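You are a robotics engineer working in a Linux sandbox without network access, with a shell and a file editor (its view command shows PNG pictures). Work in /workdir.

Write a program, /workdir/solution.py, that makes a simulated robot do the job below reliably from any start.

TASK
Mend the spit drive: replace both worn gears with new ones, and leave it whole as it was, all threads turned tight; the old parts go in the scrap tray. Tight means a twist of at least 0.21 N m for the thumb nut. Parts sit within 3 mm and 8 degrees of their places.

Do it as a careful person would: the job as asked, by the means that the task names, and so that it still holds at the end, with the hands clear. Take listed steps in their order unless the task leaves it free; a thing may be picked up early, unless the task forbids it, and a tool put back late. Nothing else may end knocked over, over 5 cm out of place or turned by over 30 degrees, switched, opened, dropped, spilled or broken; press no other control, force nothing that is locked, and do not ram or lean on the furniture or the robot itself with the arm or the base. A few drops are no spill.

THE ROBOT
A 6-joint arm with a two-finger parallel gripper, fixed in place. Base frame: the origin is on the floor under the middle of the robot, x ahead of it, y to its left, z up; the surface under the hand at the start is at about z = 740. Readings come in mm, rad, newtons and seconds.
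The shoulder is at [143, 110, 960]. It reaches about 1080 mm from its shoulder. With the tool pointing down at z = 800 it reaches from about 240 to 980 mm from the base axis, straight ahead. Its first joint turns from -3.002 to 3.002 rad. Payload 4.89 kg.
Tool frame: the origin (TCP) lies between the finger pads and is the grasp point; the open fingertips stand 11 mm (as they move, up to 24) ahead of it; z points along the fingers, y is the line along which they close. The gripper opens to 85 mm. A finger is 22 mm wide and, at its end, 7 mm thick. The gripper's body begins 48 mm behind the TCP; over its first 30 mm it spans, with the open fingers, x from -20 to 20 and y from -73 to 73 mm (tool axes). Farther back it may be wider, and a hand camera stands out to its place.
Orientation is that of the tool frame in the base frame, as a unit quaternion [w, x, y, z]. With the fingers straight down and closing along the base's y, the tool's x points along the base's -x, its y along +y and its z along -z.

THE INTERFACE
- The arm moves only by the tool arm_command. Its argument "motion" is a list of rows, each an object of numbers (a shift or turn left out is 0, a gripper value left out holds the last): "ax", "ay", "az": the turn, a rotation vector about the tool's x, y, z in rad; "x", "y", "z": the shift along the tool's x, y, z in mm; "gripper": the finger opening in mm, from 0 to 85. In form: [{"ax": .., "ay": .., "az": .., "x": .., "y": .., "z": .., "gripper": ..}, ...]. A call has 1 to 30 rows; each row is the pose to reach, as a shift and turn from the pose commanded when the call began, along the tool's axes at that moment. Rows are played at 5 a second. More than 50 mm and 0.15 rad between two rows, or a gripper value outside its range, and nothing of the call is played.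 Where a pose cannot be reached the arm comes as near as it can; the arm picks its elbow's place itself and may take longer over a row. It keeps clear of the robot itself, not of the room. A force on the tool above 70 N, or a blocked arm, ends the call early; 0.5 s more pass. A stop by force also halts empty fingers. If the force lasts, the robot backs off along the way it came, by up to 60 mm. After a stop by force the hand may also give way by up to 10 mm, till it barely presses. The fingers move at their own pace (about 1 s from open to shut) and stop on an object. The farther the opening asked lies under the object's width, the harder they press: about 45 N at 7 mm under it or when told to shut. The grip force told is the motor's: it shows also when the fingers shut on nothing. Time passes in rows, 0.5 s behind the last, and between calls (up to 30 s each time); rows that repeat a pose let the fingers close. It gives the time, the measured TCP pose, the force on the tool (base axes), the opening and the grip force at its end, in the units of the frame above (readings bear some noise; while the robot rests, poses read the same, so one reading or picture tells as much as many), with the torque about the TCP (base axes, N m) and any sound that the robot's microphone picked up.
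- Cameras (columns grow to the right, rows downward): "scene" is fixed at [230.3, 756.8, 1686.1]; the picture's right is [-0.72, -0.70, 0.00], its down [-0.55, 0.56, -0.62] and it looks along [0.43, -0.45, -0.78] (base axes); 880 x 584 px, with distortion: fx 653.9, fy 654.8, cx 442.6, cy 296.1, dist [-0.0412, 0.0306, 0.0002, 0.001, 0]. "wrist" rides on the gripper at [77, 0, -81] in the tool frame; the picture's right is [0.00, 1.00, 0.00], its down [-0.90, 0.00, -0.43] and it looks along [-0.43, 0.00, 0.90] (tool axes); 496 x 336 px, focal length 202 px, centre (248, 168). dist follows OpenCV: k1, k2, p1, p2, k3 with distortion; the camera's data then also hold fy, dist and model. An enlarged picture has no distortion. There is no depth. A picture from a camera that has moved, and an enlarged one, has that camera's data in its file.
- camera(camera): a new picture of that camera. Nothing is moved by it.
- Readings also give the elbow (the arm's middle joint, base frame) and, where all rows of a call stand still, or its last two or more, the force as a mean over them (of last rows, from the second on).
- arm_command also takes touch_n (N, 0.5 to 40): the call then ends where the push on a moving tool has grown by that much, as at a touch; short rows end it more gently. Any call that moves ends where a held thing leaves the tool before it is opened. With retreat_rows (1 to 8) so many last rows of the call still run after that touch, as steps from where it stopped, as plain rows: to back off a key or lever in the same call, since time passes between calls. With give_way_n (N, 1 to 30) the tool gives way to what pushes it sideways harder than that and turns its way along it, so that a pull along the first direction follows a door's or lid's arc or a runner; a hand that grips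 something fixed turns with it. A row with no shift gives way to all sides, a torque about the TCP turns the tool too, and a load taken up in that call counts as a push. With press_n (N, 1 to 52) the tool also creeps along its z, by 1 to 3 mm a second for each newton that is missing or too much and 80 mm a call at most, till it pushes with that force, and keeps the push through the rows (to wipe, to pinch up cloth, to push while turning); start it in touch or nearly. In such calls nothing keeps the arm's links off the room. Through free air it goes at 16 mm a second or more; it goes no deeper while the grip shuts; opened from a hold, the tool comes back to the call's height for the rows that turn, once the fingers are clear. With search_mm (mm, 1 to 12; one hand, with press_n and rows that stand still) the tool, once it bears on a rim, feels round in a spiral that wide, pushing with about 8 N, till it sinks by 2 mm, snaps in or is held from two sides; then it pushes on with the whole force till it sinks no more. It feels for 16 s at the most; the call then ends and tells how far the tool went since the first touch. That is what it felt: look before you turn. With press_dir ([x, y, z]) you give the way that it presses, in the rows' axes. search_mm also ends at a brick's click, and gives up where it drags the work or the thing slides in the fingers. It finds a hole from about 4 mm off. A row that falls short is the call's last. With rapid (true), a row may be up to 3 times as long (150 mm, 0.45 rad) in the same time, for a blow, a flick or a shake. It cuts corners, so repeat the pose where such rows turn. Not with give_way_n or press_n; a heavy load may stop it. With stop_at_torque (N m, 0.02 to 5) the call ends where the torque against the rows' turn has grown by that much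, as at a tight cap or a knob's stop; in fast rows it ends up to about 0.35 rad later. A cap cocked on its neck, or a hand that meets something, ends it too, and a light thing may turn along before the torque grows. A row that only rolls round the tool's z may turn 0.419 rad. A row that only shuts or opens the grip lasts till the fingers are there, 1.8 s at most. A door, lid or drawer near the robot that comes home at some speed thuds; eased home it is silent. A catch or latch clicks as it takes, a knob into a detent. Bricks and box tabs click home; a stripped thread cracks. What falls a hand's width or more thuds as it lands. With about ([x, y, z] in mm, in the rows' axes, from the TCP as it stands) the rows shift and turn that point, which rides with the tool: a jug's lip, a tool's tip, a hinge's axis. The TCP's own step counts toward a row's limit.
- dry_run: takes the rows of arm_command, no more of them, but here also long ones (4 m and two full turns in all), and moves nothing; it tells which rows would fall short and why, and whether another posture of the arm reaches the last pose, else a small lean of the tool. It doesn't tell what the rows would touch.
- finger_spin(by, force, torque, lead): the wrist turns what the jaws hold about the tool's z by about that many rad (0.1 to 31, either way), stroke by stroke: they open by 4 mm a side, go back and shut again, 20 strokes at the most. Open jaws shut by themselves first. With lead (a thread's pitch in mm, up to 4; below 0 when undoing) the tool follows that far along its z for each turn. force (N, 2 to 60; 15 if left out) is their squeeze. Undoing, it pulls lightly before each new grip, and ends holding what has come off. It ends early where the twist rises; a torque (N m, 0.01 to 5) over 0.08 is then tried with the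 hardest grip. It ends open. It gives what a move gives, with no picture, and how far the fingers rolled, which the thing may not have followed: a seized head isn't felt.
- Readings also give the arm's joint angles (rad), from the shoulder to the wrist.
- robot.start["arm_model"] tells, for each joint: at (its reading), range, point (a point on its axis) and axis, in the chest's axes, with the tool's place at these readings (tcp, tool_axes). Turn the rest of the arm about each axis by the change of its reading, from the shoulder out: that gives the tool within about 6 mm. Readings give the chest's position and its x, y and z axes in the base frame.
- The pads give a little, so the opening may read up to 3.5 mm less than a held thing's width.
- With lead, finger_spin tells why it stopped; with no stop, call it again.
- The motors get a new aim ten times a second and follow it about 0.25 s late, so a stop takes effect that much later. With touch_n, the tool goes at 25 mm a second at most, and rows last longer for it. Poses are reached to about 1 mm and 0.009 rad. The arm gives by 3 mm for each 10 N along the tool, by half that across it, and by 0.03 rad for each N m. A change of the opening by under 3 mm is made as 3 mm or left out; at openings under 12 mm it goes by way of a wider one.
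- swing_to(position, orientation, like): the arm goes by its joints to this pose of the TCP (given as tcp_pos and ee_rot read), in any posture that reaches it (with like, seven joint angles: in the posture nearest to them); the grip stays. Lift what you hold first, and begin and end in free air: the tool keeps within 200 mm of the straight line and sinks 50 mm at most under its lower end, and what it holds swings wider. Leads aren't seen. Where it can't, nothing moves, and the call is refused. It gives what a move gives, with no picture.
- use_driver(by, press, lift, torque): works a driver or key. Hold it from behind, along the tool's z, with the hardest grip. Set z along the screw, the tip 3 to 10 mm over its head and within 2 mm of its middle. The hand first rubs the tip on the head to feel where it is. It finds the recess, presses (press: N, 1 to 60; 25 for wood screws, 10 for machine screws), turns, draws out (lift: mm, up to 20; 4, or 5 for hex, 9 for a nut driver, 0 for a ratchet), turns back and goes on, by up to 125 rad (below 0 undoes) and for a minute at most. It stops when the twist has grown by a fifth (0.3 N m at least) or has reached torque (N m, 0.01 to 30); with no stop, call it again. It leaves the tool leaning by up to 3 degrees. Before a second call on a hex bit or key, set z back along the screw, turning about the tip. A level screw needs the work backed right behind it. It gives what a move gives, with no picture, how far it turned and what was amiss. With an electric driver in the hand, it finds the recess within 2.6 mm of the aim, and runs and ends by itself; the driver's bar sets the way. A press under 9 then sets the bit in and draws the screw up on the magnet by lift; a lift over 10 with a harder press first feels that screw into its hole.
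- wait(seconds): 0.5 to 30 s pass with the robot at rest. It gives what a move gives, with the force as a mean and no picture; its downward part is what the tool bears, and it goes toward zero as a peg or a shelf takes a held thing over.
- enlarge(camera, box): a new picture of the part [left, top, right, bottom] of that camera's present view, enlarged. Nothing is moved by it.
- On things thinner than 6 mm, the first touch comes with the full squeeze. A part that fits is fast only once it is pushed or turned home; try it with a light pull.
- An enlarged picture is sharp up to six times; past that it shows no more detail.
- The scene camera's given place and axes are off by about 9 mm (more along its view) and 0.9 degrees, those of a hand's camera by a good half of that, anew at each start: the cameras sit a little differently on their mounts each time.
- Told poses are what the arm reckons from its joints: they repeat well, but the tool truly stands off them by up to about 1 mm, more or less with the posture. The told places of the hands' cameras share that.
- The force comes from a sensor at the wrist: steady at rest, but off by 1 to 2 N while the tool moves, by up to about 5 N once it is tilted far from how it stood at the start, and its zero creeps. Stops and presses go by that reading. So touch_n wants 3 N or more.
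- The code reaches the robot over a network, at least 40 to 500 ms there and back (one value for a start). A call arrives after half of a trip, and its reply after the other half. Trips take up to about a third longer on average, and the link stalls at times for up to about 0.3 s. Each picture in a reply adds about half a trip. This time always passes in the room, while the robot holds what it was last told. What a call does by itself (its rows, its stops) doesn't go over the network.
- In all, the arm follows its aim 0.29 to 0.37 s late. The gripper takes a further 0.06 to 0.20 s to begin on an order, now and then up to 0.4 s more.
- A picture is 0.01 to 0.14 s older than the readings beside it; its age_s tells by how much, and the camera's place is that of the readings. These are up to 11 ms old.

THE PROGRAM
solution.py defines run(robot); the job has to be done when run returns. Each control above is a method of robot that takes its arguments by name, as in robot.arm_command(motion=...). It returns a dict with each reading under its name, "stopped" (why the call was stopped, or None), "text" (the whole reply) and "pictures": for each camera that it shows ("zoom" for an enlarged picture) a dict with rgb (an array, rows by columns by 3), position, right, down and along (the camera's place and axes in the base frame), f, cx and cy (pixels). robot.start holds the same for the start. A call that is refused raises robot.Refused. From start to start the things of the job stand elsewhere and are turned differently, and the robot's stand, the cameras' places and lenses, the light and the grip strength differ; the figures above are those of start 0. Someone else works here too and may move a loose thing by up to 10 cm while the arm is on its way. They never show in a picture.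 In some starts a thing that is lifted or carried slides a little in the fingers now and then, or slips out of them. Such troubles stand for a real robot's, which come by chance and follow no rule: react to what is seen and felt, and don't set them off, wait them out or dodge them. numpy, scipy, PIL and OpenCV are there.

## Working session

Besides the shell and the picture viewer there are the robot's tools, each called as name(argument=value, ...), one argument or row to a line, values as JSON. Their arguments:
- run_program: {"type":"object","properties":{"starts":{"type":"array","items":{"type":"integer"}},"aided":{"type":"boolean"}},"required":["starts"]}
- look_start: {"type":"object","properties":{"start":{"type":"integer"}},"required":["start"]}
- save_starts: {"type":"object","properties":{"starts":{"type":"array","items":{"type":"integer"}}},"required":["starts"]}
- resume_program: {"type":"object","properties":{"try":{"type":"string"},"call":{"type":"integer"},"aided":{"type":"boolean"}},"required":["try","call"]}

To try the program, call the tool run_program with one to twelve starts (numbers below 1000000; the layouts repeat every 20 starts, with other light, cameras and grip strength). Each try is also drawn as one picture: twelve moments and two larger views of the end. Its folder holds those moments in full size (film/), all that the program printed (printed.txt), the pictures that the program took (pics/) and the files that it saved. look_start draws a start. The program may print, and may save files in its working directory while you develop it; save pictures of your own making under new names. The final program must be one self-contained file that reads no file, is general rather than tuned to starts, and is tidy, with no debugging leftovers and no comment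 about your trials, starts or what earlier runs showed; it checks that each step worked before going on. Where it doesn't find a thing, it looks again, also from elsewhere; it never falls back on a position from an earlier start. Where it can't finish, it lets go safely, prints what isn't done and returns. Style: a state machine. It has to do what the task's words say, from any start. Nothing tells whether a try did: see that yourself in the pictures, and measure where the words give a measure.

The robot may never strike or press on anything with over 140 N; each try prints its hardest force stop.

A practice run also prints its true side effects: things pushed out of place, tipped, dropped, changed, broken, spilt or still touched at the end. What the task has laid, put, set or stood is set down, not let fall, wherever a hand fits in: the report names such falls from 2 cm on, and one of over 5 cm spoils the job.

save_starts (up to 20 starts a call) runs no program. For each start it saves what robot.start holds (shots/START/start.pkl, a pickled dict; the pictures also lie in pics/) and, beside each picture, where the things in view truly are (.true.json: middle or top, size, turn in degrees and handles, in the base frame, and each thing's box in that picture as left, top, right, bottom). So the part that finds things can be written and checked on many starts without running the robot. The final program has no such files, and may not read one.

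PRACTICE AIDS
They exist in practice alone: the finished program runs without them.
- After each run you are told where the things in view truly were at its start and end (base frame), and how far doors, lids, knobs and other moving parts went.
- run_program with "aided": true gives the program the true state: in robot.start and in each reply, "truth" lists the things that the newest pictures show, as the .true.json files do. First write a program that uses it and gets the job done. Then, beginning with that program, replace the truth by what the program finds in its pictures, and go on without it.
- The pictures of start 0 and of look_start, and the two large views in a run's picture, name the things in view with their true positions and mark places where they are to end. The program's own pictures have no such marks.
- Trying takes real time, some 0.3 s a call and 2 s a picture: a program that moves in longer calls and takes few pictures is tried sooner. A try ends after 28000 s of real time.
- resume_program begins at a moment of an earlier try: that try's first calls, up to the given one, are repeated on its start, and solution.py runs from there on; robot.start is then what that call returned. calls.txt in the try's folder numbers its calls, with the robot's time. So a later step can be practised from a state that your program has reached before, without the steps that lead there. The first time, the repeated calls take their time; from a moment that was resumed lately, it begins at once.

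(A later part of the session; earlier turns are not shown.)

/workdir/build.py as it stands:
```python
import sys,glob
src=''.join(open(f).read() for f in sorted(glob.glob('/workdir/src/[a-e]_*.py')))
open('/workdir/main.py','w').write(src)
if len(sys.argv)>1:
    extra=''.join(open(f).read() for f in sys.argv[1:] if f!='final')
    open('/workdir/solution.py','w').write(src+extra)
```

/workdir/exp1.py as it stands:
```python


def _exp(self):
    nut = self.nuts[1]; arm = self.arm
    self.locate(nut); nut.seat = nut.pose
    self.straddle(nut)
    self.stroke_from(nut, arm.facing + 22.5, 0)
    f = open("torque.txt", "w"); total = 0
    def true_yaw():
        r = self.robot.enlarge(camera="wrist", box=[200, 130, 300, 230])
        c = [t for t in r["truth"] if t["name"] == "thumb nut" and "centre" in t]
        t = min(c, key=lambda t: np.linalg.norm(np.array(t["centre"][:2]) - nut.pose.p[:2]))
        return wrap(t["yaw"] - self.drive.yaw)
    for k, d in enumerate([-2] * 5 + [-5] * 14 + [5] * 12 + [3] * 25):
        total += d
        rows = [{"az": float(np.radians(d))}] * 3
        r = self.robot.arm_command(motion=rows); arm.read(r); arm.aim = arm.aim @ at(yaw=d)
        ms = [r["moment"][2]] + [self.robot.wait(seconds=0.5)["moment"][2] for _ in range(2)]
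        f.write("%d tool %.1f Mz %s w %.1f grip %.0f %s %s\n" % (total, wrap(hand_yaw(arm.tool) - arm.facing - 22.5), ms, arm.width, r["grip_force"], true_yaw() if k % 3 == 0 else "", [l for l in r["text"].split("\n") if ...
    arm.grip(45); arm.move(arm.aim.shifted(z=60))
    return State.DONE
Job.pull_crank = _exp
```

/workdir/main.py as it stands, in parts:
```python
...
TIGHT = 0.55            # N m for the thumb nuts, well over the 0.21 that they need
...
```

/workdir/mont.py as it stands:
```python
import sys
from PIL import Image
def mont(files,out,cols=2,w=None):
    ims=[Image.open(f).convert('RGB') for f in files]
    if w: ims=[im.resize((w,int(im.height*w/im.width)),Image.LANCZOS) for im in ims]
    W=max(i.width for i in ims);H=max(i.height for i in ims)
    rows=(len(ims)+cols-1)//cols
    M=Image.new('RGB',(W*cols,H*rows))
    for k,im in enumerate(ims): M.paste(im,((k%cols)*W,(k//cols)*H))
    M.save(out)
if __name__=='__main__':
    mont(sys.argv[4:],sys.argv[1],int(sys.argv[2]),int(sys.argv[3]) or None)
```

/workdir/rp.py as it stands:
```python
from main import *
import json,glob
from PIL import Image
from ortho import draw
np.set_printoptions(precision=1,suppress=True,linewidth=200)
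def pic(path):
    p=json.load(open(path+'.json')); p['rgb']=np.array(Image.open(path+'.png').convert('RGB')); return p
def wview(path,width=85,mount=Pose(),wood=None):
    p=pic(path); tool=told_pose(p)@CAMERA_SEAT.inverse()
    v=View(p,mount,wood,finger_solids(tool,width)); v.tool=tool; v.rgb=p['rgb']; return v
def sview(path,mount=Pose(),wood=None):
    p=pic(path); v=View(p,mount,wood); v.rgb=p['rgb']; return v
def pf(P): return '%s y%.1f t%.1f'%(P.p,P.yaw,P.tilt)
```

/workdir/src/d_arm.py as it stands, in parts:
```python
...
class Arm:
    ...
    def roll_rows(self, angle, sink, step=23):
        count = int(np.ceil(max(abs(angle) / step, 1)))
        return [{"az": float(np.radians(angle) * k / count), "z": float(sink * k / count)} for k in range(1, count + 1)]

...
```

run_program(
  starts=[1,3,7,9,10,11,12,13],
  aided=true,
)

```text
start 1: the program ran to its end; ended at 106 s after 65 calls; force stops 0; side effects: none; picture: runs/016_start1/film.png
truly, at the start (base frame, mm): spit gear middle [735.0, 355.0, 770.0], turned -90.0 degrees; spit gear middle [735.0, 271.0, 770.0], turned -90.0 degrees; spit gear middle [735.0, 187.0, 770.0], turned -90.0 degrees; idler gear middle [578.0, 437.0, 752.0], turned 6.0 degrees; idler gear middle [876.0, 427.0, 752.0], turned -129.0 degrees; crank gear middle [734.0, 145.0, 773.0], turned -75.0 degrees; drive cover middle [735.0, 250.0, 787.0], turned -90.0 degrees; thumb nut middle [735.0, 404.0, 785.0], turned -90.0 degrees; thumb nut middle [735.0, 96.0, 785.0], turned -90.0 degrees; hand crank middle [711.0, 139.0, 814.0], turned -75.0 degrees; scrap tray top [700.0, -55.0, 744.0], turned -90.0 degrees; scrap tray middle [700.0, -55.0, 755.0], turned -90.0 degrees; leaflet middle [926.0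, 131.0, 873.0], turned -97.0 degrees
truly, at the end (base frame, mm): spit gear middle [735.0, 355.0, 770.0], turned -90.0 degrees; spit gear middle [735.0, 271.0, 770.0], turned -90.0 degrees; spit gear middle [735.0, 187.0, 770.0], turned -90.0 degrees; idler gear middle [578.0, 437.0, 752.0], turned 6.0 degrees; idler gear middle [876.0, 427.0, 752.0], turned -129.0 degrees; crank gear middle [734.0, 145.0, 773.0], turned -75.0 degrees; drive cover middle [735.0, 250.0, 787.0], turned -90.0 degrees; thumb nut middle [735.0, 404.0, 785.0], turned -90.0 degrees; thumb nut middle [735.0, 96.0, 785.0], turned -90.0 degrees; hand crank middle [711.0, 139.0, 814.0], turned -75.0 degrees; scrap tray top [700.0, -55.0, 744.0], turned -90.0 degrees; scrap tray middle [700.0, -55.0, 755.0], turned -90.0 degrees; leaflet middle [926.0, 131.0, 873.0], turned -97.0 degrees
53 Setback while trying to pull the crank: row 2 steps farther than a row can; nothing moved
62 Setback while trying to pull the crank: row 2 steps farther than a row can; nothing moved
71 Setback while trying to pull the crank: row 2 steps farther than a row can; nothing moved
80 Setback while trying to pull the crank: row 2 steps farther than a row can; nothing moved
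90 Setback while trying to pull the crank: row 2 steps farther than a row can; nothing moved
100 Setback while trying to pull the crank: row 2 steps farther than a row can; nothing moved
106 Not done: could not pull the crank. Not in its final place: crank, cover, thumb nut, thumb nut, worn gear, worn gear, new gear, new gear.

start 3: the program ran to its end; ended at 123 s after 65 calls; force stops 0; side effects: none; picture: runs/016_start3/film.png
truly, at the start (base frame, mm): spit gear middle [635.0, 605.0, 770.0], turned -90.0 degrees; spit gear middle [635.0, 521.0, 770.0], turned -90.0 degrees; spit gear middle [635.0, 437.0, 770.0], turned -90.0 degrees; idler gear middle [656.0, 742.0, 752.0], turned -132.0 degrees; idler gear middle [464.0, 554.0, 752.0], turned -135.0 degrees; crank gear middle [634.0, 395.0, 773.0], turned -75.0 degrees; drive cover middle [635.0, 500.0, 787.0], turned -90.0 degrees; thumb nut middle [635.0, 654.0, 785.0], turned -90.0 degrees; thumb nut middle [635.0, 346.0, 785.0], turned -90.0 degrees; hand crank middle [611.0, 389.0, 814.0], turned -75.0 degrees; scrap tray top [584.0, 269.0, 744.0], turned -20.0 degrees; scrap tray middle [584.0, 269.0, 755.0], turned -20.0 degrees
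truly, at the end (base frame, mm): spit gear middle [635.0, 605.0, 770.0], turned -90.0 degrees; spit gear middle [635.0, 521.0, 770.0], turned -90.0 degrees; spit gear middle [635.0, 437.0, 770.0], turned -90.0 degrees; idler gear middle [656.0, 742.0, 752.0], turned -132.0 degrees; idler gear middle [464.0, 554.0, 752.0], turned -135.0 degrees; crank gear middle [634.0, 395.0, 773.0], turned -75.0 degrees; drive cover middle [635.0, 500.0, 787.0], turned -90.0 degrees; thumb nut middle [635.0, 654.0, 785.0], turned -90.0 degrees; thumb nut middle [635.0, 346.0, 785.0], turned -90.0 degrees; hand crank middle [611.0, 389.0, 814.0], turned -75.0 degrees; scrap tray top [584.0, 269.0, 744.0], turned -20.0 degrees; scrap tray middle [584.0, 269.0, 755.0], turned -20.0 degrees
59 Setback while trying to pull the crank: row 2 steps farther than a row can; nothing moved
71 Setback while trying to pull the crank: row 2 steps farther than a row can; nothing moved
82 Setback while trying to pull the crank: row 2 steps farther than a row can; nothing moved
93 Setback while trying to pull the crank: row 2 steps farther than a row can; nothing moved
104 Setback while trying to pull the crank: row 2 steps farther than a row can; nothing moved
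116 Setback while trying to pull the crank: row 2 steps farther than a row can; nothing moved
122 Not done: could not pull the crank. Not in its final place: crank, cover, thumb nut, thumb nut, worn gear, worn gear, new gear, new gear.

start 7: the program ran to its end; ended at 122 s after 65 calls; force stops 0; side effects: none; picture: runs/016_start7/film.png
truly, at the start (base frame, mm): spit gear middle [685.0, 505.0, 770.0], turned -90.0 degrees; spit gear middle [685.0, 421.0, 770.0], turned -90.0 degrees; spit gear middle [685.0, 337.0, 770.0], turned -90.0 degrees; idler gear middle [550.0, 610.0, 752.0], turned 26.0 degrees; idler gear middle [727.0, 669.0, 752.0], turned -80.0 degrees; crank gear middle [684.0, 295.0, 773.0], turned -75.0 degrees; drive cover middle [685.0, 400.0, 787.0], turned -90.0 degrees; thumb nut middle [685.0, 554.0, 785.0], turned -90.0 degrees; thumb nut middle [685.0, 246.0, 785.0], turned -90.0 degrees; hand crank middle [661.0, 289.0, 814.0], turned -75.0 degrees; scrap tray top [650.0, 95.0, 744.0], turned -90.0 degrees; scrap tray middle [650.0, 95.0, 755.0], turned -90.0 degrees
truly, at the end (base frame, mm): spit gear middle [685.0, 505.0, 770.0], turned -90.0 degrees; spit gear middle [685.0, 421.0, 770.0], turned -90.0 degrees; spit gear middle [685.0, 337.0, 770.0], turned -90.0 degrees; idler gear middle [550.0, 610.0, 752.0], turned 26.0 degrees; idler gear middle [727.0, 669.0, 752.0], turned -80.0 degrees; crank gear middle [684.0, 295.0, 773.0], turned -75.0 degrees; drive cover middle [685.0, 400.0, 787.0], turned -90.0 degrees; thumb nut middle [685.0, 554.0, 785.0], turned -90.0 degrees; thumb nut middle [685.0, 246.0, 785.0], turned -90.0 degrees; hand crank middle [661.0, 289.0, 814.0], turned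 -75.0 degrees; scrap tray top [650.0, 95.0, 744.0], turned -90.0 degrees; scrap tray middle [650.0, 95.0, 755.0], turned -90.0 degrees
59 Setback while trying to pull the crank: row 2 steps farther than a row can; nothing moved
70 Setback while trying to pull the crank: row 2 steps farther than a row can; nothing moved
81 Setback while trying to pull the crank: row 2 steps farther than a row can; nothing moved
93 Setback while trying to pull the crank: row 2 steps farther than a row can; nothing moved
104 Setback while trying to pull the crank: row 2 steps farther than a row can; nothing moved
115 Setback while trying to pull the crank: row 2 steps farther than a row can; nothing moved
122 Not done: could not pull the crank. Not in its final place: crank, cover, thumb nut, thumb nut, worn gear, worn gear, new gear, new gear.

start 9: the program ran to its end; ended at 115 s after 66 calls; force stops 0; side effects: none; picture: runs/016_start9/film.png
truly, at the start (base frame, mm): spit gear middle [685.0, 455.0, 770.0], turned -90.0 degrees; spit gear middle [685.0, 371.0, 770.0], turned -90.0 degrees; spit gear middle [685.0, 287.0, 770.0], turned -90.0 degrees; idler gear middle [606.0, 564.0, 752.0], turned -27.0 degrees; idler gear middle [432.0, 356.0, 752.0], turned 3.0 degrees; crank gear middle [684.0, 245.0, 773.0], turned -75.0 degrees; drive cover middle [685.0, 350.0, 787.0], turned -90.0 degrees; thumb nut middle [685.0, 504.0, 785.0], turned -90.0 degrees; thumb nut middle [685.0, 196.0, 785.0], turned -90.0 degrees; hand crank middle [661.0, 239.0, 814.0], turned -75.0 degrees; scrap tray top [650.0, 45.0, 744.0], turned -90.0 degrees; scrap tray middle [650.0, 45.0, 755.0], turned -90.0 degrees
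truly, at the end (base frame, mm): spit gear middle [685.0, 455.0, 770.0], turned -90.0 degrees; spit gear middle [685.0, 371.0, 770.0], turned -90.0 degrees; spit gear middle [685.0, 287.0, 770.0], turned -90.0 degrees; idler gear middle [606.0, 564.0, 752.0], turned -27.0 degrees; idler gear middle [432.0, 356.0, 752.0], turned 3.0 degrees; crank gear middle [684.0, 245.0, 773.0], turned -75.0 degrees; drive cover middle [685.0, 350.0, 787.0], turned -90.0 degrees; thumb nut middle [685.0, 504.0, 785.0], turned -90.0 degrees; thumb nut middle [685.0, 196.0, 785.0], turned -90.0 degrees; hand crank middle [661.0, 239.0, 814.0], turned -75.0 degrees; scrap tray top [650.0, 45.0, 744.0], turned -90.0 degrees; scrap tray middle [650.0, 45.0, 755.0], turned -90.0 degrees
58 Setback while trying to pull the crank: row 2 steps farther than a row can; nothing moved
68 Setback while trying to pull the crank: row 2 steps farther than a row can; nothing moved
78 Setback while trying to pull the crank: row 2 steps farther than a row can; nothing moved
88 Setback while trying to pull the crank: row 2 steps farther than a row can; nothing moved
98 Setback while trying to pull the crank: row 2 steps farther than a row can; nothing moved
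108 Setback while trying to pull the crank: row 2 steps farther than a row can; nothing moved
115 Not done: could not pull the crank. Not in its final place: crank, cover, thumb nut, thumb nut, worn gear, worn gear, new gear, new gear.

start 10: the program ran to its end; ended at 105 s after 66 calls; force stops 0; side effects: none; picture: runs/016_start10/film.png
truly, at the start (base frame, mm): spit gear middle [685.0, 455.0, 770.0], turned -90.0 degrees; spit gear middle [685.0, 371.0, 770.0], turned -90.0 degrees; spit gear middle [685.0, 287.0, 770.0], turned -90.0 degrees; idler gear middle [554.0, 465.0, 752.0], turned 109.0 degrees; idler gear middle [613.0, 607.0, 752.0], turned 157.0 degrees; crank gear middle [684.0, 245.0, 773.0], turned -75.0 degrees; drive cover middle [685.0, 350.0, 787.0], turned -90.0 degrees; thumb nut middle [685.0, 504.0, 785.0], turned -90.0 degrees; thumb nut middle [685.0, 196.0, 785.0], turned -90.0 degrees; hand crank middle [661.0, 239.0, 814.0], turned -75.0 degrees; scrap tray top [650.0, 45.0, 744.0], turned -90.0 degrees; scrap tray middle [650.0, 45.0, 755.0], turned -90.0 degrees
truly, at the end (base frame, mm): spit gear middle [685.0, 455.0, 770.0], turned -90.0 degrees; spit gear middle [685.0, 371.0, 770.0], turned -90.0 degrees; spit gear middle [685.0, 287.0, 770.0], turned -90.0 degrees; idler gear middle [554.0, 465.0, 752.0], turned 109.0 degrees; idler gear middle [613.0, 607.0, 752.0], turned 157.0 degrees; crank gear middle [684.0, 245.0, 773.0], turned -75.0 degrees; drive cover middle [685.0, 350.0, 787.0], turned -90.0 degrees; thumb nut middle [685.0, 504.0, 785.0], turned -90.0 degrees; thumb nut middle [685.0, 196.0, 785.0], turned -90.0 degrees; hand crank middle [661.0, 239.0, 814.0], turned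 -75.0 degrees; scrap tray top [650.0, 45.0, 744.0], turned -90.0 degrees; scrap tray middle [650.0, 45.0, 755.0], turned -90.0 degrees
53 Setback while trying to pull the crank: row 2 steps farther than a row can; nothing moved
62 Setback while trying to pull the crank: row 2 steps farther than a row can; nothing moved
72 Setback while trying to pull the crank: row 2 steps farther than a row can; nothing moved
81 Setback while trying to pull the crank: row 2 steps farther than a row can; nothing moved
90 Setback while trying to pull the crank: row 2 steps farther than a row can; nothing moved
99 Setback while trying to pull the crank: row 2 steps farther than a row can; nothing moved
105 Not done: could not pull the crank. Not in its final place: crank, cover, thumb nut, thumb nut, worn gear, worn gear, new gear, new gear.

start 11: the program ran to its end; ended at 104 s after 65 calls; force stops 0; side effects: none; picture: runs/016_start11/film.png
truly, at the start (base frame, mm): spit gear middle [635.0, 405.0, 770.0], turned -90.0 degrees; spit gear middle [635.0, 321.0, 770.0], turned -90.0 degrees; spit gear middle [635.0, 237.0, 770.0], turned -90.0 degrees; idler gear middle [506.0, 199.0, 752.0], turned 72.0 degrees; idler gear middle [623.0, 579.0, 752.0], turned -57.0 degrees; crank gear middle [634.0, 195.0, 773.0], turned -75.0 degrees; drive cover middle [635.0, 300.0, 787.0], turned -90.0 degrees; thumb nut middle [635.0, 454.0, 785.0], turned -90.0 degrees; thumb nut middle [635.0, 146.0, 785.0], turned -90.0 degrees; hand crank middle [611.0, 189.0, 814.0], turned -75.0 degrees; scrap tray top [589.0, 66.0, 744.0], turned 155.0 degrees; scrap tray middle [589.0, 66.0, 755.0], turned 155.0 degrees
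truly, at the end (base frame, mm): spit gear middle [635.0, 405.0, 770.0], turned -90.0 degrees; spit gear middle [635.0, 321.0, 770.0], turned -90.0 degrees; spit gear middle [635.0, 237.0, 770.0], turned -90.0 degrees; idler gear middle [506.0, 199.0, 752.0], turned 72.0 degrees; idler gear middle [623.0, 579.0, 752.0], turned -57.0 degrees; crank gear middle [634.0, 195.0, 773.0], turned -75.0 degrees; drive cover middle [635.0, 300.0, 787.0], turned -90.0 degrees; thumb nut middle [635.0, 454.0, 785.0], turned -90.0 degrees; thumb nut middle [635.0, 146.0, 785.0], turned -90.0 degrees; hand crank middle [611.0, 189.0, 814.0], turned -75.0 degrees; scrap tray top [589.0, 66.0, 744.0], turned 155.0 degrees; scrap tray middle [589.0, 66.0, 755.0], turned 155.0 degrees; leaflet middle [855.0, 275.0, 873.0], turned -102.0 degrees
54 Setback while trying to pull the crank: row 2 steps farther than a row can; nothing moved
63 Setback while trying to pull the crank: row 2 steps farther than a row can; nothing moved
72 Setback while trying to pull the crank: row 2 steps farther than a row can; nothing moved
80 Setback while trying to pull the crank: row 2 steps farther than a row can; nothing moved
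89 Setback while trying to pull the crank: row 2 steps farther than a row can; nothing moved
98 Setback while trying to pull the crank: row 2 steps farther than a row can; nothing moved
104 Not done: could not pull the crank. Not in its final place: crank, cover, thumb nut, thumb nut, worn gear, worn gear, new gear, new gear.

start 12: the program ran to its end; ended at 106 s after 65 calls; force stops 0; side effects: none; picture: runs/016_start12/film.png
truly, at the start (base frame, mm): spit gear middle [735.0, 455.0, 770.0], turned -90.0 degrees; spit gear middle [735.0, 371.0, 770.0], turned -90.0 degrees; spit gear middle [735.0, 287.0, 770.0], turned -90.0 degrees; idler gear middle [463.0, 641.0, 752.0], turned 76.0 degrees; idler gear middle [637.0, 607.0, 752.0], turned -66.0 degrees; crank gear middle [734.0, 245.0, 773.0], turned -75.0 degrees; drive cover middle [735.0, 350.0, 787.0], turned -90.0 degrees; thumb nut middle [735.0, 504.0, 785.0], turned -90.0 degrees; thumb nut middle [735.0, 196.0, 785.0], turned -90.0 degrees; hand crank middle [711.0, 239.0, 814.0], turned -75.0 degrees; scrap tray top [607.0, 234.0, 744.0], turned -129.0 degrees; scrap tray middle [607.0, 234.0, 755.0], turned -129.0 degrees
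truly, at the end (base frame, mm): spit gear middle [735.0, 455.0, 770.0], turned -90.0 degrees; spit gear middle [735.0, 371.0, 770.0], turned -90.0 degrees; spit gear middle [735.0, 287.0, 770.0], turned -90.0 degrees; idler gear middle [463.0, 641.0, 752.0], turned 76.0 degrees; idler gear middle [637.0, 607.0, 752.0], turned -66.0 degrees; crank gear middle [734.0, 245.0, 773.0], turned -75.0 degrees; drive cover middle [735.0, 350.0, 787.0], turned -90.0 degrees; thumb nut middle [735.0, 504.0, 785.0], turned -90.0 degrees; thumb nut middle [735.0, 196.0, 785.0], turned -90.0 degrees; hand crank middle [711.0, 239.0, 814.0], turned -75.0 degrees; scrap tray top [607.0, 234.0, 744.0], turned -129.0 degrees; scrap tray middle [607.0, 234.0, 755.0], turned -129.0 degrees
53 Setback while trying to pull the crank: row 2 steps farther than a row can; nothing moved
63 Setback while trying to pull the crank: row 2 steps farther than a row can; nothing moved
72 Setback while trying to pull the crank: row 2 steps farther than a row can; nothing moved
82 Setback while trying to pull the crank: row 2 steps farther than a row can; nothing moved
91 Setback while trying to pull the crank: row 2 steps farther than a row can; nothing moved
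100 Setback while trying to pull the crank: row 2 steps farther than a row can; nothing moved
106 Not done: could not pull the crank. Not in its final place: crank, cover, thumb nut, thumb nut, worn gear, worn gear, new gear, new gear.

start 13: the program ran to its end; ended at 132 s after 65 calls; force stops 0; side effects: none; picture: runs/016_start13/film.png
truly, at the start (base frame, mm): spit gear middle [635.0, 505.0, 770.0], turned -90.0 degrees; spit gear middle [635.0, 421.0, 770.0], turned -90.0 degrees; spit gear middle [635.0, 337.0, 770.0], turned -90.0 degrees; idler gear middle [619.0, 811.0, 752.0], turned -146.0 degrees; idler gear middle [574.0, 676.0, 752.0], turned -142.0 degrees; crank gear middle [634.0, 295.0, 773.0], turned -75.0 degrees; drive cover middle [635.0, 400.0, 787.0], turned -90.0 degrees; thumb nut middle [635.0, 554.0, 785.0], turned -90.0 degrees; thumb nut middle [635.0, 246.0, 785.0], turned -90.0 degrees; hand crank middle [611.0, 289.0, 814.0], turned -75.0 degrees; scrap tray top [600.0, 95.0, 744.0], turned -90.0 degrees; scrap tray middle [600.0, 95.0, 755.0], turned -90.0 degrees
truly, at the end (base frame, mm): spit gear middle [635.0, 505.0, 770.0], turned -90.0 degrees; spit gear middle [635.0, 421.0, 770.0], turned -90.0 degrees; spit gear middle [635.0, 337.0, 770.0], turned -90.0 degrees; idler gear middle [619.0, 811.0, 752.0], turned -146.0 degrees; idler gear middle [574.0, 676.0, 752.0], turned -142.0 degrees; crank gear middle [634.0, 295.0, 773.0], turned -75.0 degrees; drive cover middle [635.0, 400.0, 787.0], turned -90.0 degrees; thumb nut middle [635.0, 554.0, 785.0], turned -90.0 degrees; thumb nut middle [635.0, 246.0, 785.0], turned -90.0 degrees; hand crank middle [611.0, 289.0, 814.0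], turned -75.0 degrees; scrap tray top [600.0, 95.0, 744.0], turned -90.0 degrees; scrap tray middle [600.0, 95.0, 755.0], turned -90.0 degrees
63 Setback while trying to pull the crank: row 2 steps farther than a row can; nothing moved
75 Setback while trying to pull the crank: row 2 steps farther than a row can; nothing moved
87 Setback while trying to pull the crank: row 2 steps farther than a row can; nothing moved
100 Setback while trying to pull the crank: row 2 steps farther than a row can; nothing moved
112 Setback while trying to pull the crank: row 2 steps farther than a row can; nothing moved
125 Setback while trying to pull the crank: row 2 steps farther than a row can; nothing moved
132 Not done: could not pull the crank. Not in its final place: crank, cover, thumb nut, thumb nut, worn gear, worn gear, new gear, new gear.
```

```bash
cd /workdir && sed -i 's|count = int(np.ceil(max(abs(angle) / step, 1)))|count = int(np.ceil(max(abs(angle) / step, abs(sink) / 0.55, 1)))|' src/d_arm.py && python3 build.py hook.py exp1.py; for s in 1 3 7 9 10 11 12 13; do grep -hE "ALIGN|LEAFLET|ON_TABLE" runs/016_start$s/log.txt | cut -c1-220; done
```

```text
  29.4 #16 ALIGN_SCENE -> drive [735.2 249.8 739.6] -90.05 table 739.60 mount [ 1.9 -2.3  6.2] slack [-0.7 -0.2  0.2] cpu 0.7
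  29.4 #16 SIGHT_LEAFLET -> [355.6 185.9   0. ] y39.2 t0.0 cpu 1.1
  29.4 #16 ON_TABLE 3 0.5 -> ['[-187.  -156.5    0. ] y5.5 t0.0', '[-177.2  140.5    0. ] y-9.2 t0.0'] cpu 2.9
  29.4 #16 ON_TABLE 5 0.55 -> ['[304.2 -34.7   0. ] y-0.1 t0.0'] cpu 8.7
  35.5 #16 ALIGN_SCENE -> drive [634.3 499.5 738.3] -90.03 table 738.30 mount [-2.5 -1.9  9.1] slack [ 0.3 -0.2  0.2] cpu 0.9
  35.5 #16 SIGHT_LEAFLET -> [ 13.5 232.    0. ] y12.0 t0.0 cpu 1.3
  35.5 #16 ON_TABLE 3 0.5 -> ['[ -54.4 -171.1    0. ] y-14.5 t0.0', '[-241.5   22.1    0. ] y-12.8 t0.0'] cpu 3.1
  35.5 #16 ON_TABLE 5 0.55 -> ['[229.6 -53.2   0. ] y70.4 t0.0'] cpu 6.7
  35.2 #16 ALIGN_SCENE -> drive [685.4 400.3 739.8] -90.00 table 739.80 mount [-1.5  1.6 -6.8] slack [-0.6 -0.1  0.4] cpu 0.5
  35.2 #16 SIGHT_LEAFLET -> [ -9.2 253.2   0. ] y4.5 t0.0 cpu 0.9
  35.2 #16 ON_TABLE 3 0.5 -> ['[-210.2 -134.4    0. ] y-3.8 t0.0', '[-270.    42.5    0. ] y-19.3 t0.0'] cpu 2.6
  35.2 #16 ON_TABLE 5 0.55 -> ['[305.2 -36.    0. ] y-1.3 t0.0'] cpu 8.2
  34.6 #17 ALIGN_SCENE -> drive [685.  350.2 739.1] -90.04 table 739.10 mount [ 5.6 -3.  -7.8] slack [0.  0.6 0.2] cpu 0.9
  34.6 #17 SIGHT_LEAFLET -> [-135.7  200.2    0. ] y12.9 t0.0 cpu 1.3
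  34.6 #17 ON_TABLE 3 0.5 -> ['[  -6.5 -252.6    0. ] y3.6 t0.0', '[-214.   -78.4    0. ] y3.6 t0.0'] cpu 2.9
  34.6 #17 ON_TABLE 5 0.55 -> ['[302.8 -36.8   0. ] y0.3 t0.0'] cpu 7.3
  30.4 #17 ALIGN_SCENE -> drive [685.  351.5 740.3] -89.79 table 740.30 mount [ 2.5 -2.  -8.2] slack [0.5 0.4 0.4] cpu 0.6
  30.4 #17 SIGHT_LEAFLET -> [ 26.3 202.2   0. ] y-12.2 t0.0 cpu 1.0
  30.4 #17 ON_TABLE 3 0.5 -> ['[-114.6 -130.2    0. ] y19.1 t0.0', '[-257.8  -71.     0. ] y8.5 t0.0'] cpu 2.8
  30.4 #17 ON_TABLE 5 0.55 -> ['[302.4 -35.6   0. ] y-0.3 t0.0', '[265.1 196.7   0. ] y45.3 t0.0'] cpu 8.7
  30.7 #16 ALIGN_SCENE -> drive [634.1 300.5 739.5] -89.98 table 739.50 mount [-4.5 -0.6 -8.3] slack [0.1 0.6 0.3] cpu 0.9
  30.7 #16 SIGHT_LEAFLET -> [ 18.7 193.1   0. ] y-10.7 t0.0 cpu 1.4
  30.7 #16 ON_TABLE 3 0.5 -> ['[ 100.1 -128.3    0. ] y-18.3 t0.0', '[-280.   -11.3    0. ] y1.3 t0.0'] cpu 3.1
  30.7 #16 ON_TABLE 5 0.55 -> ['[232.5 -48.    0. ] y65.2 t0.0'] cpu 8.4
  30.3 #16 ALIGN_SCENE -> drive [735.4 349.8 739.2] -90.07 table 739.20 mount [ 0.2 -0.1 -2.6] slack [0.2 0.7 0. ] cpu 0.6
  30.3 #16 SIGHT_LEAFLET -> [-61.4 195.6   0. ] y1.0 t0.0 cpu 0.9
  30.3 #16 ON_TABLE 3 0.5 -> ['[-291.9 -272.1    0. ] y16.3 t0.0', '[-257.2  -97.5    0. ] y-6.3 t0.0'] cpu 2.9
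  30.3 #16 ON_TABLE 5 0.55 -> ['[ 114.5 -128.4    0. ] y-38.3 t0.0'] cpu 8.7
  38.2 #16 ALIGN_SCENE -> drive [634.7 399.8 739.2] -90.03 table 739.20 mount [ 2.  -1.6  2.1] slack [-0.1 -0.5  0.2] cpu 0.8
  38.2 #16 SIGHT_LEAFLET -> [119.8 203.3   0. ] y-0.9 t0.0 cpu 1.3
  38.2 #16 ON_TABLE 3 0.5 -> ['[-276.5  -59.8    0. ] y7.4 t0.0', '[-410.9  -15.1    0. ] y1.4 t0.0'] cpu 2.9
  38.2 #16 ON_TABLE 5 0.55 -> ['[302.6 -35.4   0. ] y-0.5 t0.0'] cpu 7.5
```

run_program(
  starts=[14,15,16],
  aided=true,
)

```text
start 14: the program ran to its end; ended at 291 s after 213 calls; force stops 0; side effects: none; picture: runs/017_start14/film.png
truly, at the start (base frame, mm): spit gear middle [635.0, 355.0, 770.0], turned -90.0 degrees; spit gear middle [635.0, 271.0, 770.0], turned -90.0 degrees; spit gear middle [635.0, 187.0, 770.0], turned -90.0 degrees; idler gear middle [749.0, 436.0, 752.0], turned -68.0 degrees; idler gear middle [561.0, 682.0, 752.0], turned 21.0 degrees; crank gear middle [634.0, 145.0, 773.0], turned -75.0 degrees; drive cover middle [635.0, 250.0, 787.0], turned -90.0 degrees; thumb nut middle [635.0, 404.0, 785.0], turned -90.0 degrees; thumb nut middle [635.0, 96.0, 785.0], turned -90.0 degrees; hand crank middle [611.0, 139.0, 814.0], turned -75.0 degrees; scrap tray top [600.0, -55.0, 744.0], turned -90.0 degrees; scrap tray middle [600.0, -55.0, 755.0], turned -90.0 degrees
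truly, at the end (base frame, mm): spit gear middle [635.0, 355.0, 770.0], turned -90.0 degrees; spit gear middle [635.0, 271.0, 770.0], turned -90.0 degrees; spit gear middle [635.0, 187.0, 770.0], turned -90.0 degrees; idler gear middle [749.0, 436.0, 752.0], turned -68.0 degrees; idler gear middle [561.0, 682.0, 752.0], turned 21.0 degrees; crank gear middle [634.0, 145.0, 773.0], turned -75.0 degrees; drive cover middle [635.0, 250.0, 787.0], turned -90.0 degrees; thumb nut middle [635.0, 404.0, 785.0], turned -127.0 degrees; thumb nut middle [635.0, 96.0, 785.0], turned -90.0 degrees; hand crank middle [611.0, 139.0, 814.0], turned -75.0 degrees; scrap tray top [600.0, -55.0, 744.0], turned -90.0 degrees; scrap tray middle [600.0, -55.0, 755.0], turned -90.0 degrees
290 The spit drive is mended.

start 15: the program ran to its end; ended at 325 s after 218 calls; force stops 0; side effects: none; picture: runs/017_start15/film.png
truly, at the start (base frame, mm): spit gear middle [635.0, 355.0, 770.0], turned -90.0 degrees; spit gear middle [635.0, 271.0, 770.0], turned -90.0 degrees; spit gear middle [635.0, 187.0, 770.0], turned -90.0 degrees; idler gear middle [724.0, 570.0, 752.0], turned -176.0 degrees; idler gear middle [488.0, 365.0, 752.0], turned -109.0 degrees; crank gear middle [634.0, 145.0, 773.0], turned -75.0 degrees; drive cover middle [635.0, 250.0, 787.0], turned -90.0 degrees; thumb nut middle [635.0, 404.0, 785.0], turned -90.0 degrees; thumb nut middle [635.0, 96.0, 785.0], turned -90.0 degrees; hand crank middle [611.0, 139.0, 814.0], turned -75.0 degrees; scrap tray top [600.0, -55.0, 744.0], turned -90.0 degrees
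truly, at the end (base frame, mm): spit gear middle [635.0, 355.0, 770.0], turned -90.0 degrees; spit gear middle [635.0, 271.0, 770.0], turned -90.0 degrees; spit gear middle [635.0, 187.0, 770.0], turned -90.0 degrees; idler gear middle [724.0, 570.0, 752.0], turned -176.0 degrees; idler gear middle [488.0, 365.0, 752.0], turned -109.0 degrees; crank gear middle [634.0, 145.0, 773.0], turned -75.0 degrees; drive cover middle [635.0, 250.0, 787.0], turned -90.0 degrees; thumb nut middle [635.0, 404.0, 785.0], turned -126.0 degrees; thumb nut middle [635.0, 96.0, 785.0], turned -90.0 degrees; hand crank middle [611.0, 139.0, 814.0], turned -75.0 degrees; scrap tray top [600.0, -55.0, 744.0], turned -90.0 degrees; scrap tray middle [600.0, -55.0, 755.0], turned -90.0 degrees
325 The spit drive is mended.

start 16: the program ran to its end; ended at 270 s after 212 calls; force stops 0; side effects: none; picture: runs/017_start16/film.png
truly, at the start (base frame, mm): spit gear middle [635.0, 355.0, 770.0], turned -90.0 degrees; spit gear middle [635.0, 271.0, 770.0], turned -90.0 degrees; spit gear middle [635.0, 187.0, 770.0], turned -90.0 degrees; idler gear middle [483.0, 352.0, 752.0], turned 5.0 degrees; idler gear middle [642.0, 561.0, 752.0], turned 82.0 degrees; crank gear middle [634.0, 145.0, 773.0], turned -75.0 degrees; drive cover middle [635.0, 250.0, 787.0], turned -90.0 degrees; thumb nut middle [635.0, 404.0, 785.0], turned -90.0 degrees; thumb nut middle [635.0, 96.0, 785.0], turned -90.0 degrees; hand crank middle [611.0, 139.0, 814.0], turned -75.0 degrees; scrap tray top [600.0, -55.0, 744.0], turned -90.0 degrees; scrap tray middle [600.0, -55.0, 755.0], turned -90.0 degrees
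truly, at the end (base frame, mm): spit gear middle [635.0, 355.0, 770.0], turned -90.0 degrees; spit gear middle [635.0, 271.0, 770.0], turned -90.0 degrees; spit gear middle [635.0, 187.0, 770.0], turned -90.0 degrees; idler gear middle [483.0, 352.0, 752.0], turned 5.0 degrees; idler gear middle [642.0, 561.0, 752.0], turned 82.0 degrees; crank gear middle [634.0, 145.0, 773.0], turned -75.0 degrees; drive cover middle [635.0, 250.0, 787.0], turned -90.0 degrees; thumb nut middle [635.0, 404.0, 785.0], turned -127.0 degrees; thumb nut middle [635.0, 96.0, 785.0], turned -90.0 degrees; hand crank middle [611.0, 139.0, 814.0], turned -75.0 degrees; scrap tray top [600.0, -55.0, 744.0], turned -90.0 degrees; leaflet middle [829.0, 293.0, 873.0], turned -91.0 degrees; scrap tray middle [600.0, -55.0, 755.0], turned -90.0 degrees
270 The spit drive is mended.
```

```bash
cd /workdir; cat runs/017_start14/torque.txt; echo; sed -n '1,8p;28,45p' runs/017_start16/torque.txt;  for s in 14 15 16; do grep -hE "ALIGN|LEAFLET|ON_TABLE" runs/017_start$s/log.txt | cut -c1-220; done
```

```text
-2 tool 1.9 Mz [-0.08, -0.06, 0.14] w 27.5 grip 44 1.9588369744851093 []
-4 tool 4.1 Mz [-0.1, 0.01, 0.01] w 27.5 grip 44  []
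-6 tool 6.2 Mz [-0.12, -0.14, -0.07] w 27.5 grip 43  []
-8 tool 7.8 Mz [0.04, -0.07, 0.07] w 27.5 grip 43 7.958836974485109 []
-10 tool 9.9 Mz [0.04, 0.04, 0.04] w 27.5 grip 43  []
-15 tool 15.2 Mz [0.0, 0.0, 0.0] w 27.5 grip 44  []
-20 tool 19.9 Mz [-0.01, 0.0, 0.0] w 27.5 grip 44 19.95883697448511 []
-25 tool 25.0 Mz [-0.03, -0.01, -0.02] w 27.5 grip 44  []
-30 tool 30.0 Mz [-0.01, 0.01, 0.0] w 27.5 grip 44  []
-35 tool 35.1 Mz [-0.01, 0.0, 0.01] w 27.5 grip 44 34.95883697448511 []
-40 tool 40.0 Mz [-0.02, -0.02, -0.03] w 27.5 grip 44  []
-45 tool 45.2 Mz [-0.04, -0.03, -0.03] w 27.5 grip 44  []
-50 tool 50.1 Mz [-0.03, -0.03, -0.03] w 27.5 grip 44 49.95883697448511 []
-55 tool 55.0 Mz [-0.02, -0.02, -0.01] w 27.5 grip 44  []
-60 tool 59.9 Mz [-0.01, -0.01, -0.01] w 27.5 grip 44  []
-65 tool 65.2 Mz [0.0, 0.0, 0.01] w 27.5 grip 43 64.95883697448511 []
-70 tool 70.2 Mz [-0.02, -0.01, -0.03] w 27.5 grip 44  []
-75 tool 74.9 Mz [-0.05, -0.05, -0.04] w 27.5 grip 44  []
-80 tool 80.0 Mz [-0.01, 0.0, 0.0] w 27.5 grip 43 79.95883697448511 []
-75 tool 75.2 Mz [0.02, -0.01, 0.01] w 27.5 grip 44  []
-70 tool 70.2 Mz [0.01, 0.0, 0.01] w 27.5 grip 44  []
-65 tool 65.0 Mz [0.01, 0.0, 0.0] w 27.5 grip 44 64.95883697448511 []
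-60 tool 60.2 Mz [0.02, 0.02, 0.02] w 27.5 grip 44  []
-55 tool 55.1 Mz [0.01, 0.0, 0.01] w 27.5 grip 44  []
-50 tool 50.2 Mz [0.0, 0.0, 0.0] w 27.5 grip 44 49.95883697448511 []
-45 tool 45.3 Mz [0.01, 0.02, 0.02] w 27.5 grip 44  []
-40 tool 40.1 Mz [0.02, 0.01, 0.01] w 27.5 grip 43  []
-35 tool 35.1 Mz [0.02, 0.01, 0.0] w 27.5 grip 44 34.95883697448511 []
-30 tool 30.3 Mz [0.01, -0.01, -0.01] w 27.5 grip 44  []
-25 tool 25.1 Mz [0.0, -0.01, -0.01] w 27.5 grip 44  []
-20 tool 20.2 Mz [-0.01, 0.0, -0.01] w 27.5 grip 44 19.95883697448511 []
-17 tool 17.1 Mz [0.02, 0.01, 0.02] w 27.5 grip 44  []
-14 tool 14.2 Mz [0.01, 0.01, 0.01] w 27.5 grip 44  []
-11 tool 11.2 Mz [0.02, 0.05, 0.03] w 27.5 grip 44 10.95883697448511 []
-8 tool 8.1 Mz [0.09, -0.08, 0.02] w 27.5 grip 43  []
-5 tool 5.4 Mz [0.07, 0.03, -0.08] w 27.5 grip 44  []
-2 tool 2.4 Mz [0.0, 0.02, 0.11] w 27.5 grip 44 2.9588369744851093 []
1 tool -0.5 Mz [0.01, 0.22, -0.09] w 27.5 grip 45  []
4 tool -3.3 Mz [0.06, -0.05, -0.01] w 27.5 grip 44  []
7 tool -6.6 Mz [0.08, 0.07, 0.26] w 27.5 grip 44 -6.041163025514891 []
10 tool -9.2 Mz [0.27, 0.08, 0.28] w 27.5 grip 44  []
13 tool -12.3 Mz [0.24, 0.2, 0.2] w 27.5 grip 44  []
16 tool -15.3 Mz [0.32, 0.25, 0.18] w 28.1 grip 44 -14.04116302551489 []
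19 tool -18.2 Mz [0.48, 0.37, 0.36] w 28.1 grip 44  []
22 tool -20.9 Mz [0.58, 0.19, 0.19] w 28.1 grip 44  []
25 tool -24.0 Mz [0.37, 0.37, 0.25] w 28.1 grip 43 -22.04116302551489 []
28 tool -26.9 Mz [0.63, 0.32, 0.25] w 28.1 grip 44  []
31 tool -30.0 Mz [0.61, 0.26, 0.44] w 28.1 grip 43  []
34 tool -32.9 Mz [0.58, 0.35, 0.26] w 28.1 grip 44 -30.04116302551489 []
37 tool -35.6 Mz [0.7, 0.41, 0.46] w 28.1 grip 44  []
40 tool -38.5 Mz [0.74, 0.41, 0.39] w 28.4 grip 43  []
43 tool -41.8 Mz [0.71, 0.36, 0.3] w 28.7 grip 43 -35.04116302551489 []
46 tool -44.8 Mz [0.51, 0.33, 0.27] w 29.2 grip 44  []
49 tool -48.1 Mz [0.56, 0.28, 0.24] w 29.2 grip 44  []
52 tool -51.3 Mz [0.56, 0.33, 0.15] w 29.6 grip 44 -36.04116302551489 []
55 tool -54.0 Mz [0.47, 0.19, 0.21] w 29.6 grip 44  []

-2 tool 1.9 Mz [-0.13, -0.17, -0.15] w 27.6 grip 43 2.059007954282606 []
-4 tool 4.0 Mz [-0.02, 0.01, -0.1] w 27.6 grip 43  []
-6 tool 6.0 Mz [-0.11, -0.09, 0.01] w 27.6 grip 43  []
-8 tool 7.9 Mz [0.07, 0.08, 0.06] w 27.6 grip 43 8.059007954282606 []
-10 tool 10.0 Mz [0.06, 0.04, -0.05] w 27.6 grip 43  []
-15 tool 15.0 Mz [-0.03, -0.02, -0.02] w 27.6 grip 43  []
-20 tool 19.7 Mz [-0.03, -0.03, -0.02] w 27.6 grip 42 20.059007954282606 []
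-25 tool 24.8 Mz [-0.03, -0.02, -0.02] w 27.6 grip 43  []
-35 tool 35.0 Mz [0.02, 0.01, 0.02] w 27.6 grip 44 35.059007954282606 []
-30 tool 30.0 Mz [0.02, 0.02, 0.02] w 27.6 grip 43  []
-25 tool 25.2 Mz [0.02, 0.02, 0.02] w 27.6 grip 43  []
-20 tool 20.4 Mz [0.03, 0.02, 0.03] w 27.6 grip 44 20.059007954282606 []
-17 tool 17.2 Mz [0.01, 0.0, 0.0] w 27.6 grip 43  []
-14 tool 14.3 Mz [0.01, 0.01, 0.02] w 27.6 grip 42  []
-11 tool 11.3 Mz [0.01, -0.05, -0.04] w 27.6 grip 43 11.059007954282606 []
-8 tool 8.0 Mz [0.06, 0.06, -0.04] w 27.6 grip 43  []
-5 tool 5.0 Mz [-0.07, 0.14, 0.16] w 27.6 grip 43  []
-2 tool 2.0 Mz [0.22, 0.21, -0.07] w 27.6 grip 43 2.059007954282606 []
1 tool -1.0 Mz [0.07, 0.19, -0.01] w 27.6 grip 43  []
4 tool -3.8 Mz [0.32, -0.02, 0.27] w 27.6 grip 43  []
7 tool -6.6 Mz [0.32, -0.04, 0.08] w 27.6 grip 44 -5.940992045717394 []
10 tool -9.5 Mz [0.42, 0.05, 0.06] w 27.6 grip 43  []
13 tool -12.6 Mz [0.49, 0.33, 0.04] w 27.9 grip 43  []
16 tool -15.2 Mz [0.39, 0.14, 0.27] w 27.9 grip 43 -13.940992045717394 []
19 tool -18.3 Mz [0.39, 0.34, 0.39] w 27.9 grip 42  []
22 tool -21.2 Mz [0.36, 0.44, 0.18] w 27.9 grip 42  []
  35.5 #17 ALIGN_SCENE -> drive [634.6 250.7 740.1] -89.96 table 740.10 mount [0.2 4.2 7.4] slack [0.3 0.4 0.3] cpu 1.1
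  35.5 #17 SIGHT_LEAFLET -> [-41.3 271.    0. ] y-0.7 t0.0 cpu 1.6
  35.5 #17 ON_TABLE 3 0.5 -> ['[-432.2  -73.2    0. ] y-9.3 t0.0', '[-189.3  118.8    0. ] y-9.2 t0.0'] cpu 3.5
  35.5 #17 ON_TABLE 5 0.55 -> ['[302.6 -35.4   0. ] y1.4 t0.0'] cpu 9.2
  29.6 #16 ALIGN_SCENE -> drive [634.9 249.6 738.9] -90.02 table 738.90 mount [0.2 3.4 9. ] slack [ 0.5 -0.5  0.4] cpu 1.1
  29.6 #16 SIGHT_LEAFLET -> [-66.  215.5   0. ] y7.8 t0.0 cpu 1.5
  29.6 #16 ON_TABLE 3 0.5 -> ['[-114.9 -148.     0. ] y10.2 t0.0'] cpu 4.4
  29.6 #16 ON_TABLE 5 0.55 -> ['[302.2 -36.    0. ] y-0.3 t0.0'] cpu 10.9
  54.7 #19 ON_TABLE 3 0.5 -> ['[-114.9 -148.     0. ] y10.2 t0.0'] cpu 7.4
  54.7 #19 ON_TABLE 5 0.55 -> ['[302.2 -36.    0. ] y-0.3 t0.0', '[-243.  -431.5    0. ] y0.0 t0.0'] cpu 15.3
  80.9 #22 ON_TABLE 3 0.5 -> ['[-115.4 -145.5    0. ] y10.3 t0.0', '[-317.5   89.2    0. ] y3.2 t0.0'] cpu 6.3
  80.9 #22 ON_TABLE 5 0.55 -> ['[302.2 -36.    0. ] y-0.3 t0.0', '[-243.  -431.5    0. ] y0.0 t0.0'] cpu 19.2
  31.2 #16 ALIGN_SCENE -> drive [634.6 249.5 739.4] -90.06 table 739.40 mount [-1.1 -4.6  4.3] slack [-0.3 -0.7  0.4] cpu 1.1
  31.2 #16 SIGHT_LEAFLET -> [-37.1 179.4   0. ] y-0.6 t0.0 cpu 1.7
  31.2 #16 ON_TABLE 3 0.5 -> ['[-102.  -151.1    0. ] y4.2 t0.0', '[-309.9    7.3    0. ] y-7.7 t0.0'] cpu 4.3
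  31.2 #16 ON_TABLE 5 0.55 -> ['[302.4 -35.2   0. ] y-0.1 t0.0'] cpu 10.1
```

```bash
cd /workdir
ls runs/015_start4/pics | grep png | tr '\n' ' '; python3 mont.py m.png 3 496 $(ls runs/015_start4/pics/*_[zw]*.png | sed -n '7,24p')
```

```text
000_scene.png 000_wrist.png 001_scene.png 004_wrist.png 006_wrist.png 007_scene.png 009_zoom.png 012_zoom.png 014_zoom.png 021_zoom.png 034_zoom.png 078_zoom.png 118_wrist.png 130_zoom.png 136_wrist.png 143_wrist.png 144_zoom.png 146_zoom.png 148_zoom.png 159_zoom.png 166_zoom.png 171_zoom.png 173_zoom.png 180_wrist.png 186_wrist.png 187_zoom.png 190_zoom.png 192_zoom.png 198_zoom.png 204_zoom.png 206_wrist.png 212_wrist.png 218_wrist.png 220_zoom.png 226_zoom.png 260_zoom.png 262_zoom.png 268_zoom.png 303_zoom.png 305_zoom.png 312_zoom.png 325_zoom.png 327_wrist.png 328_zoom.png 329_zoom.png 
```

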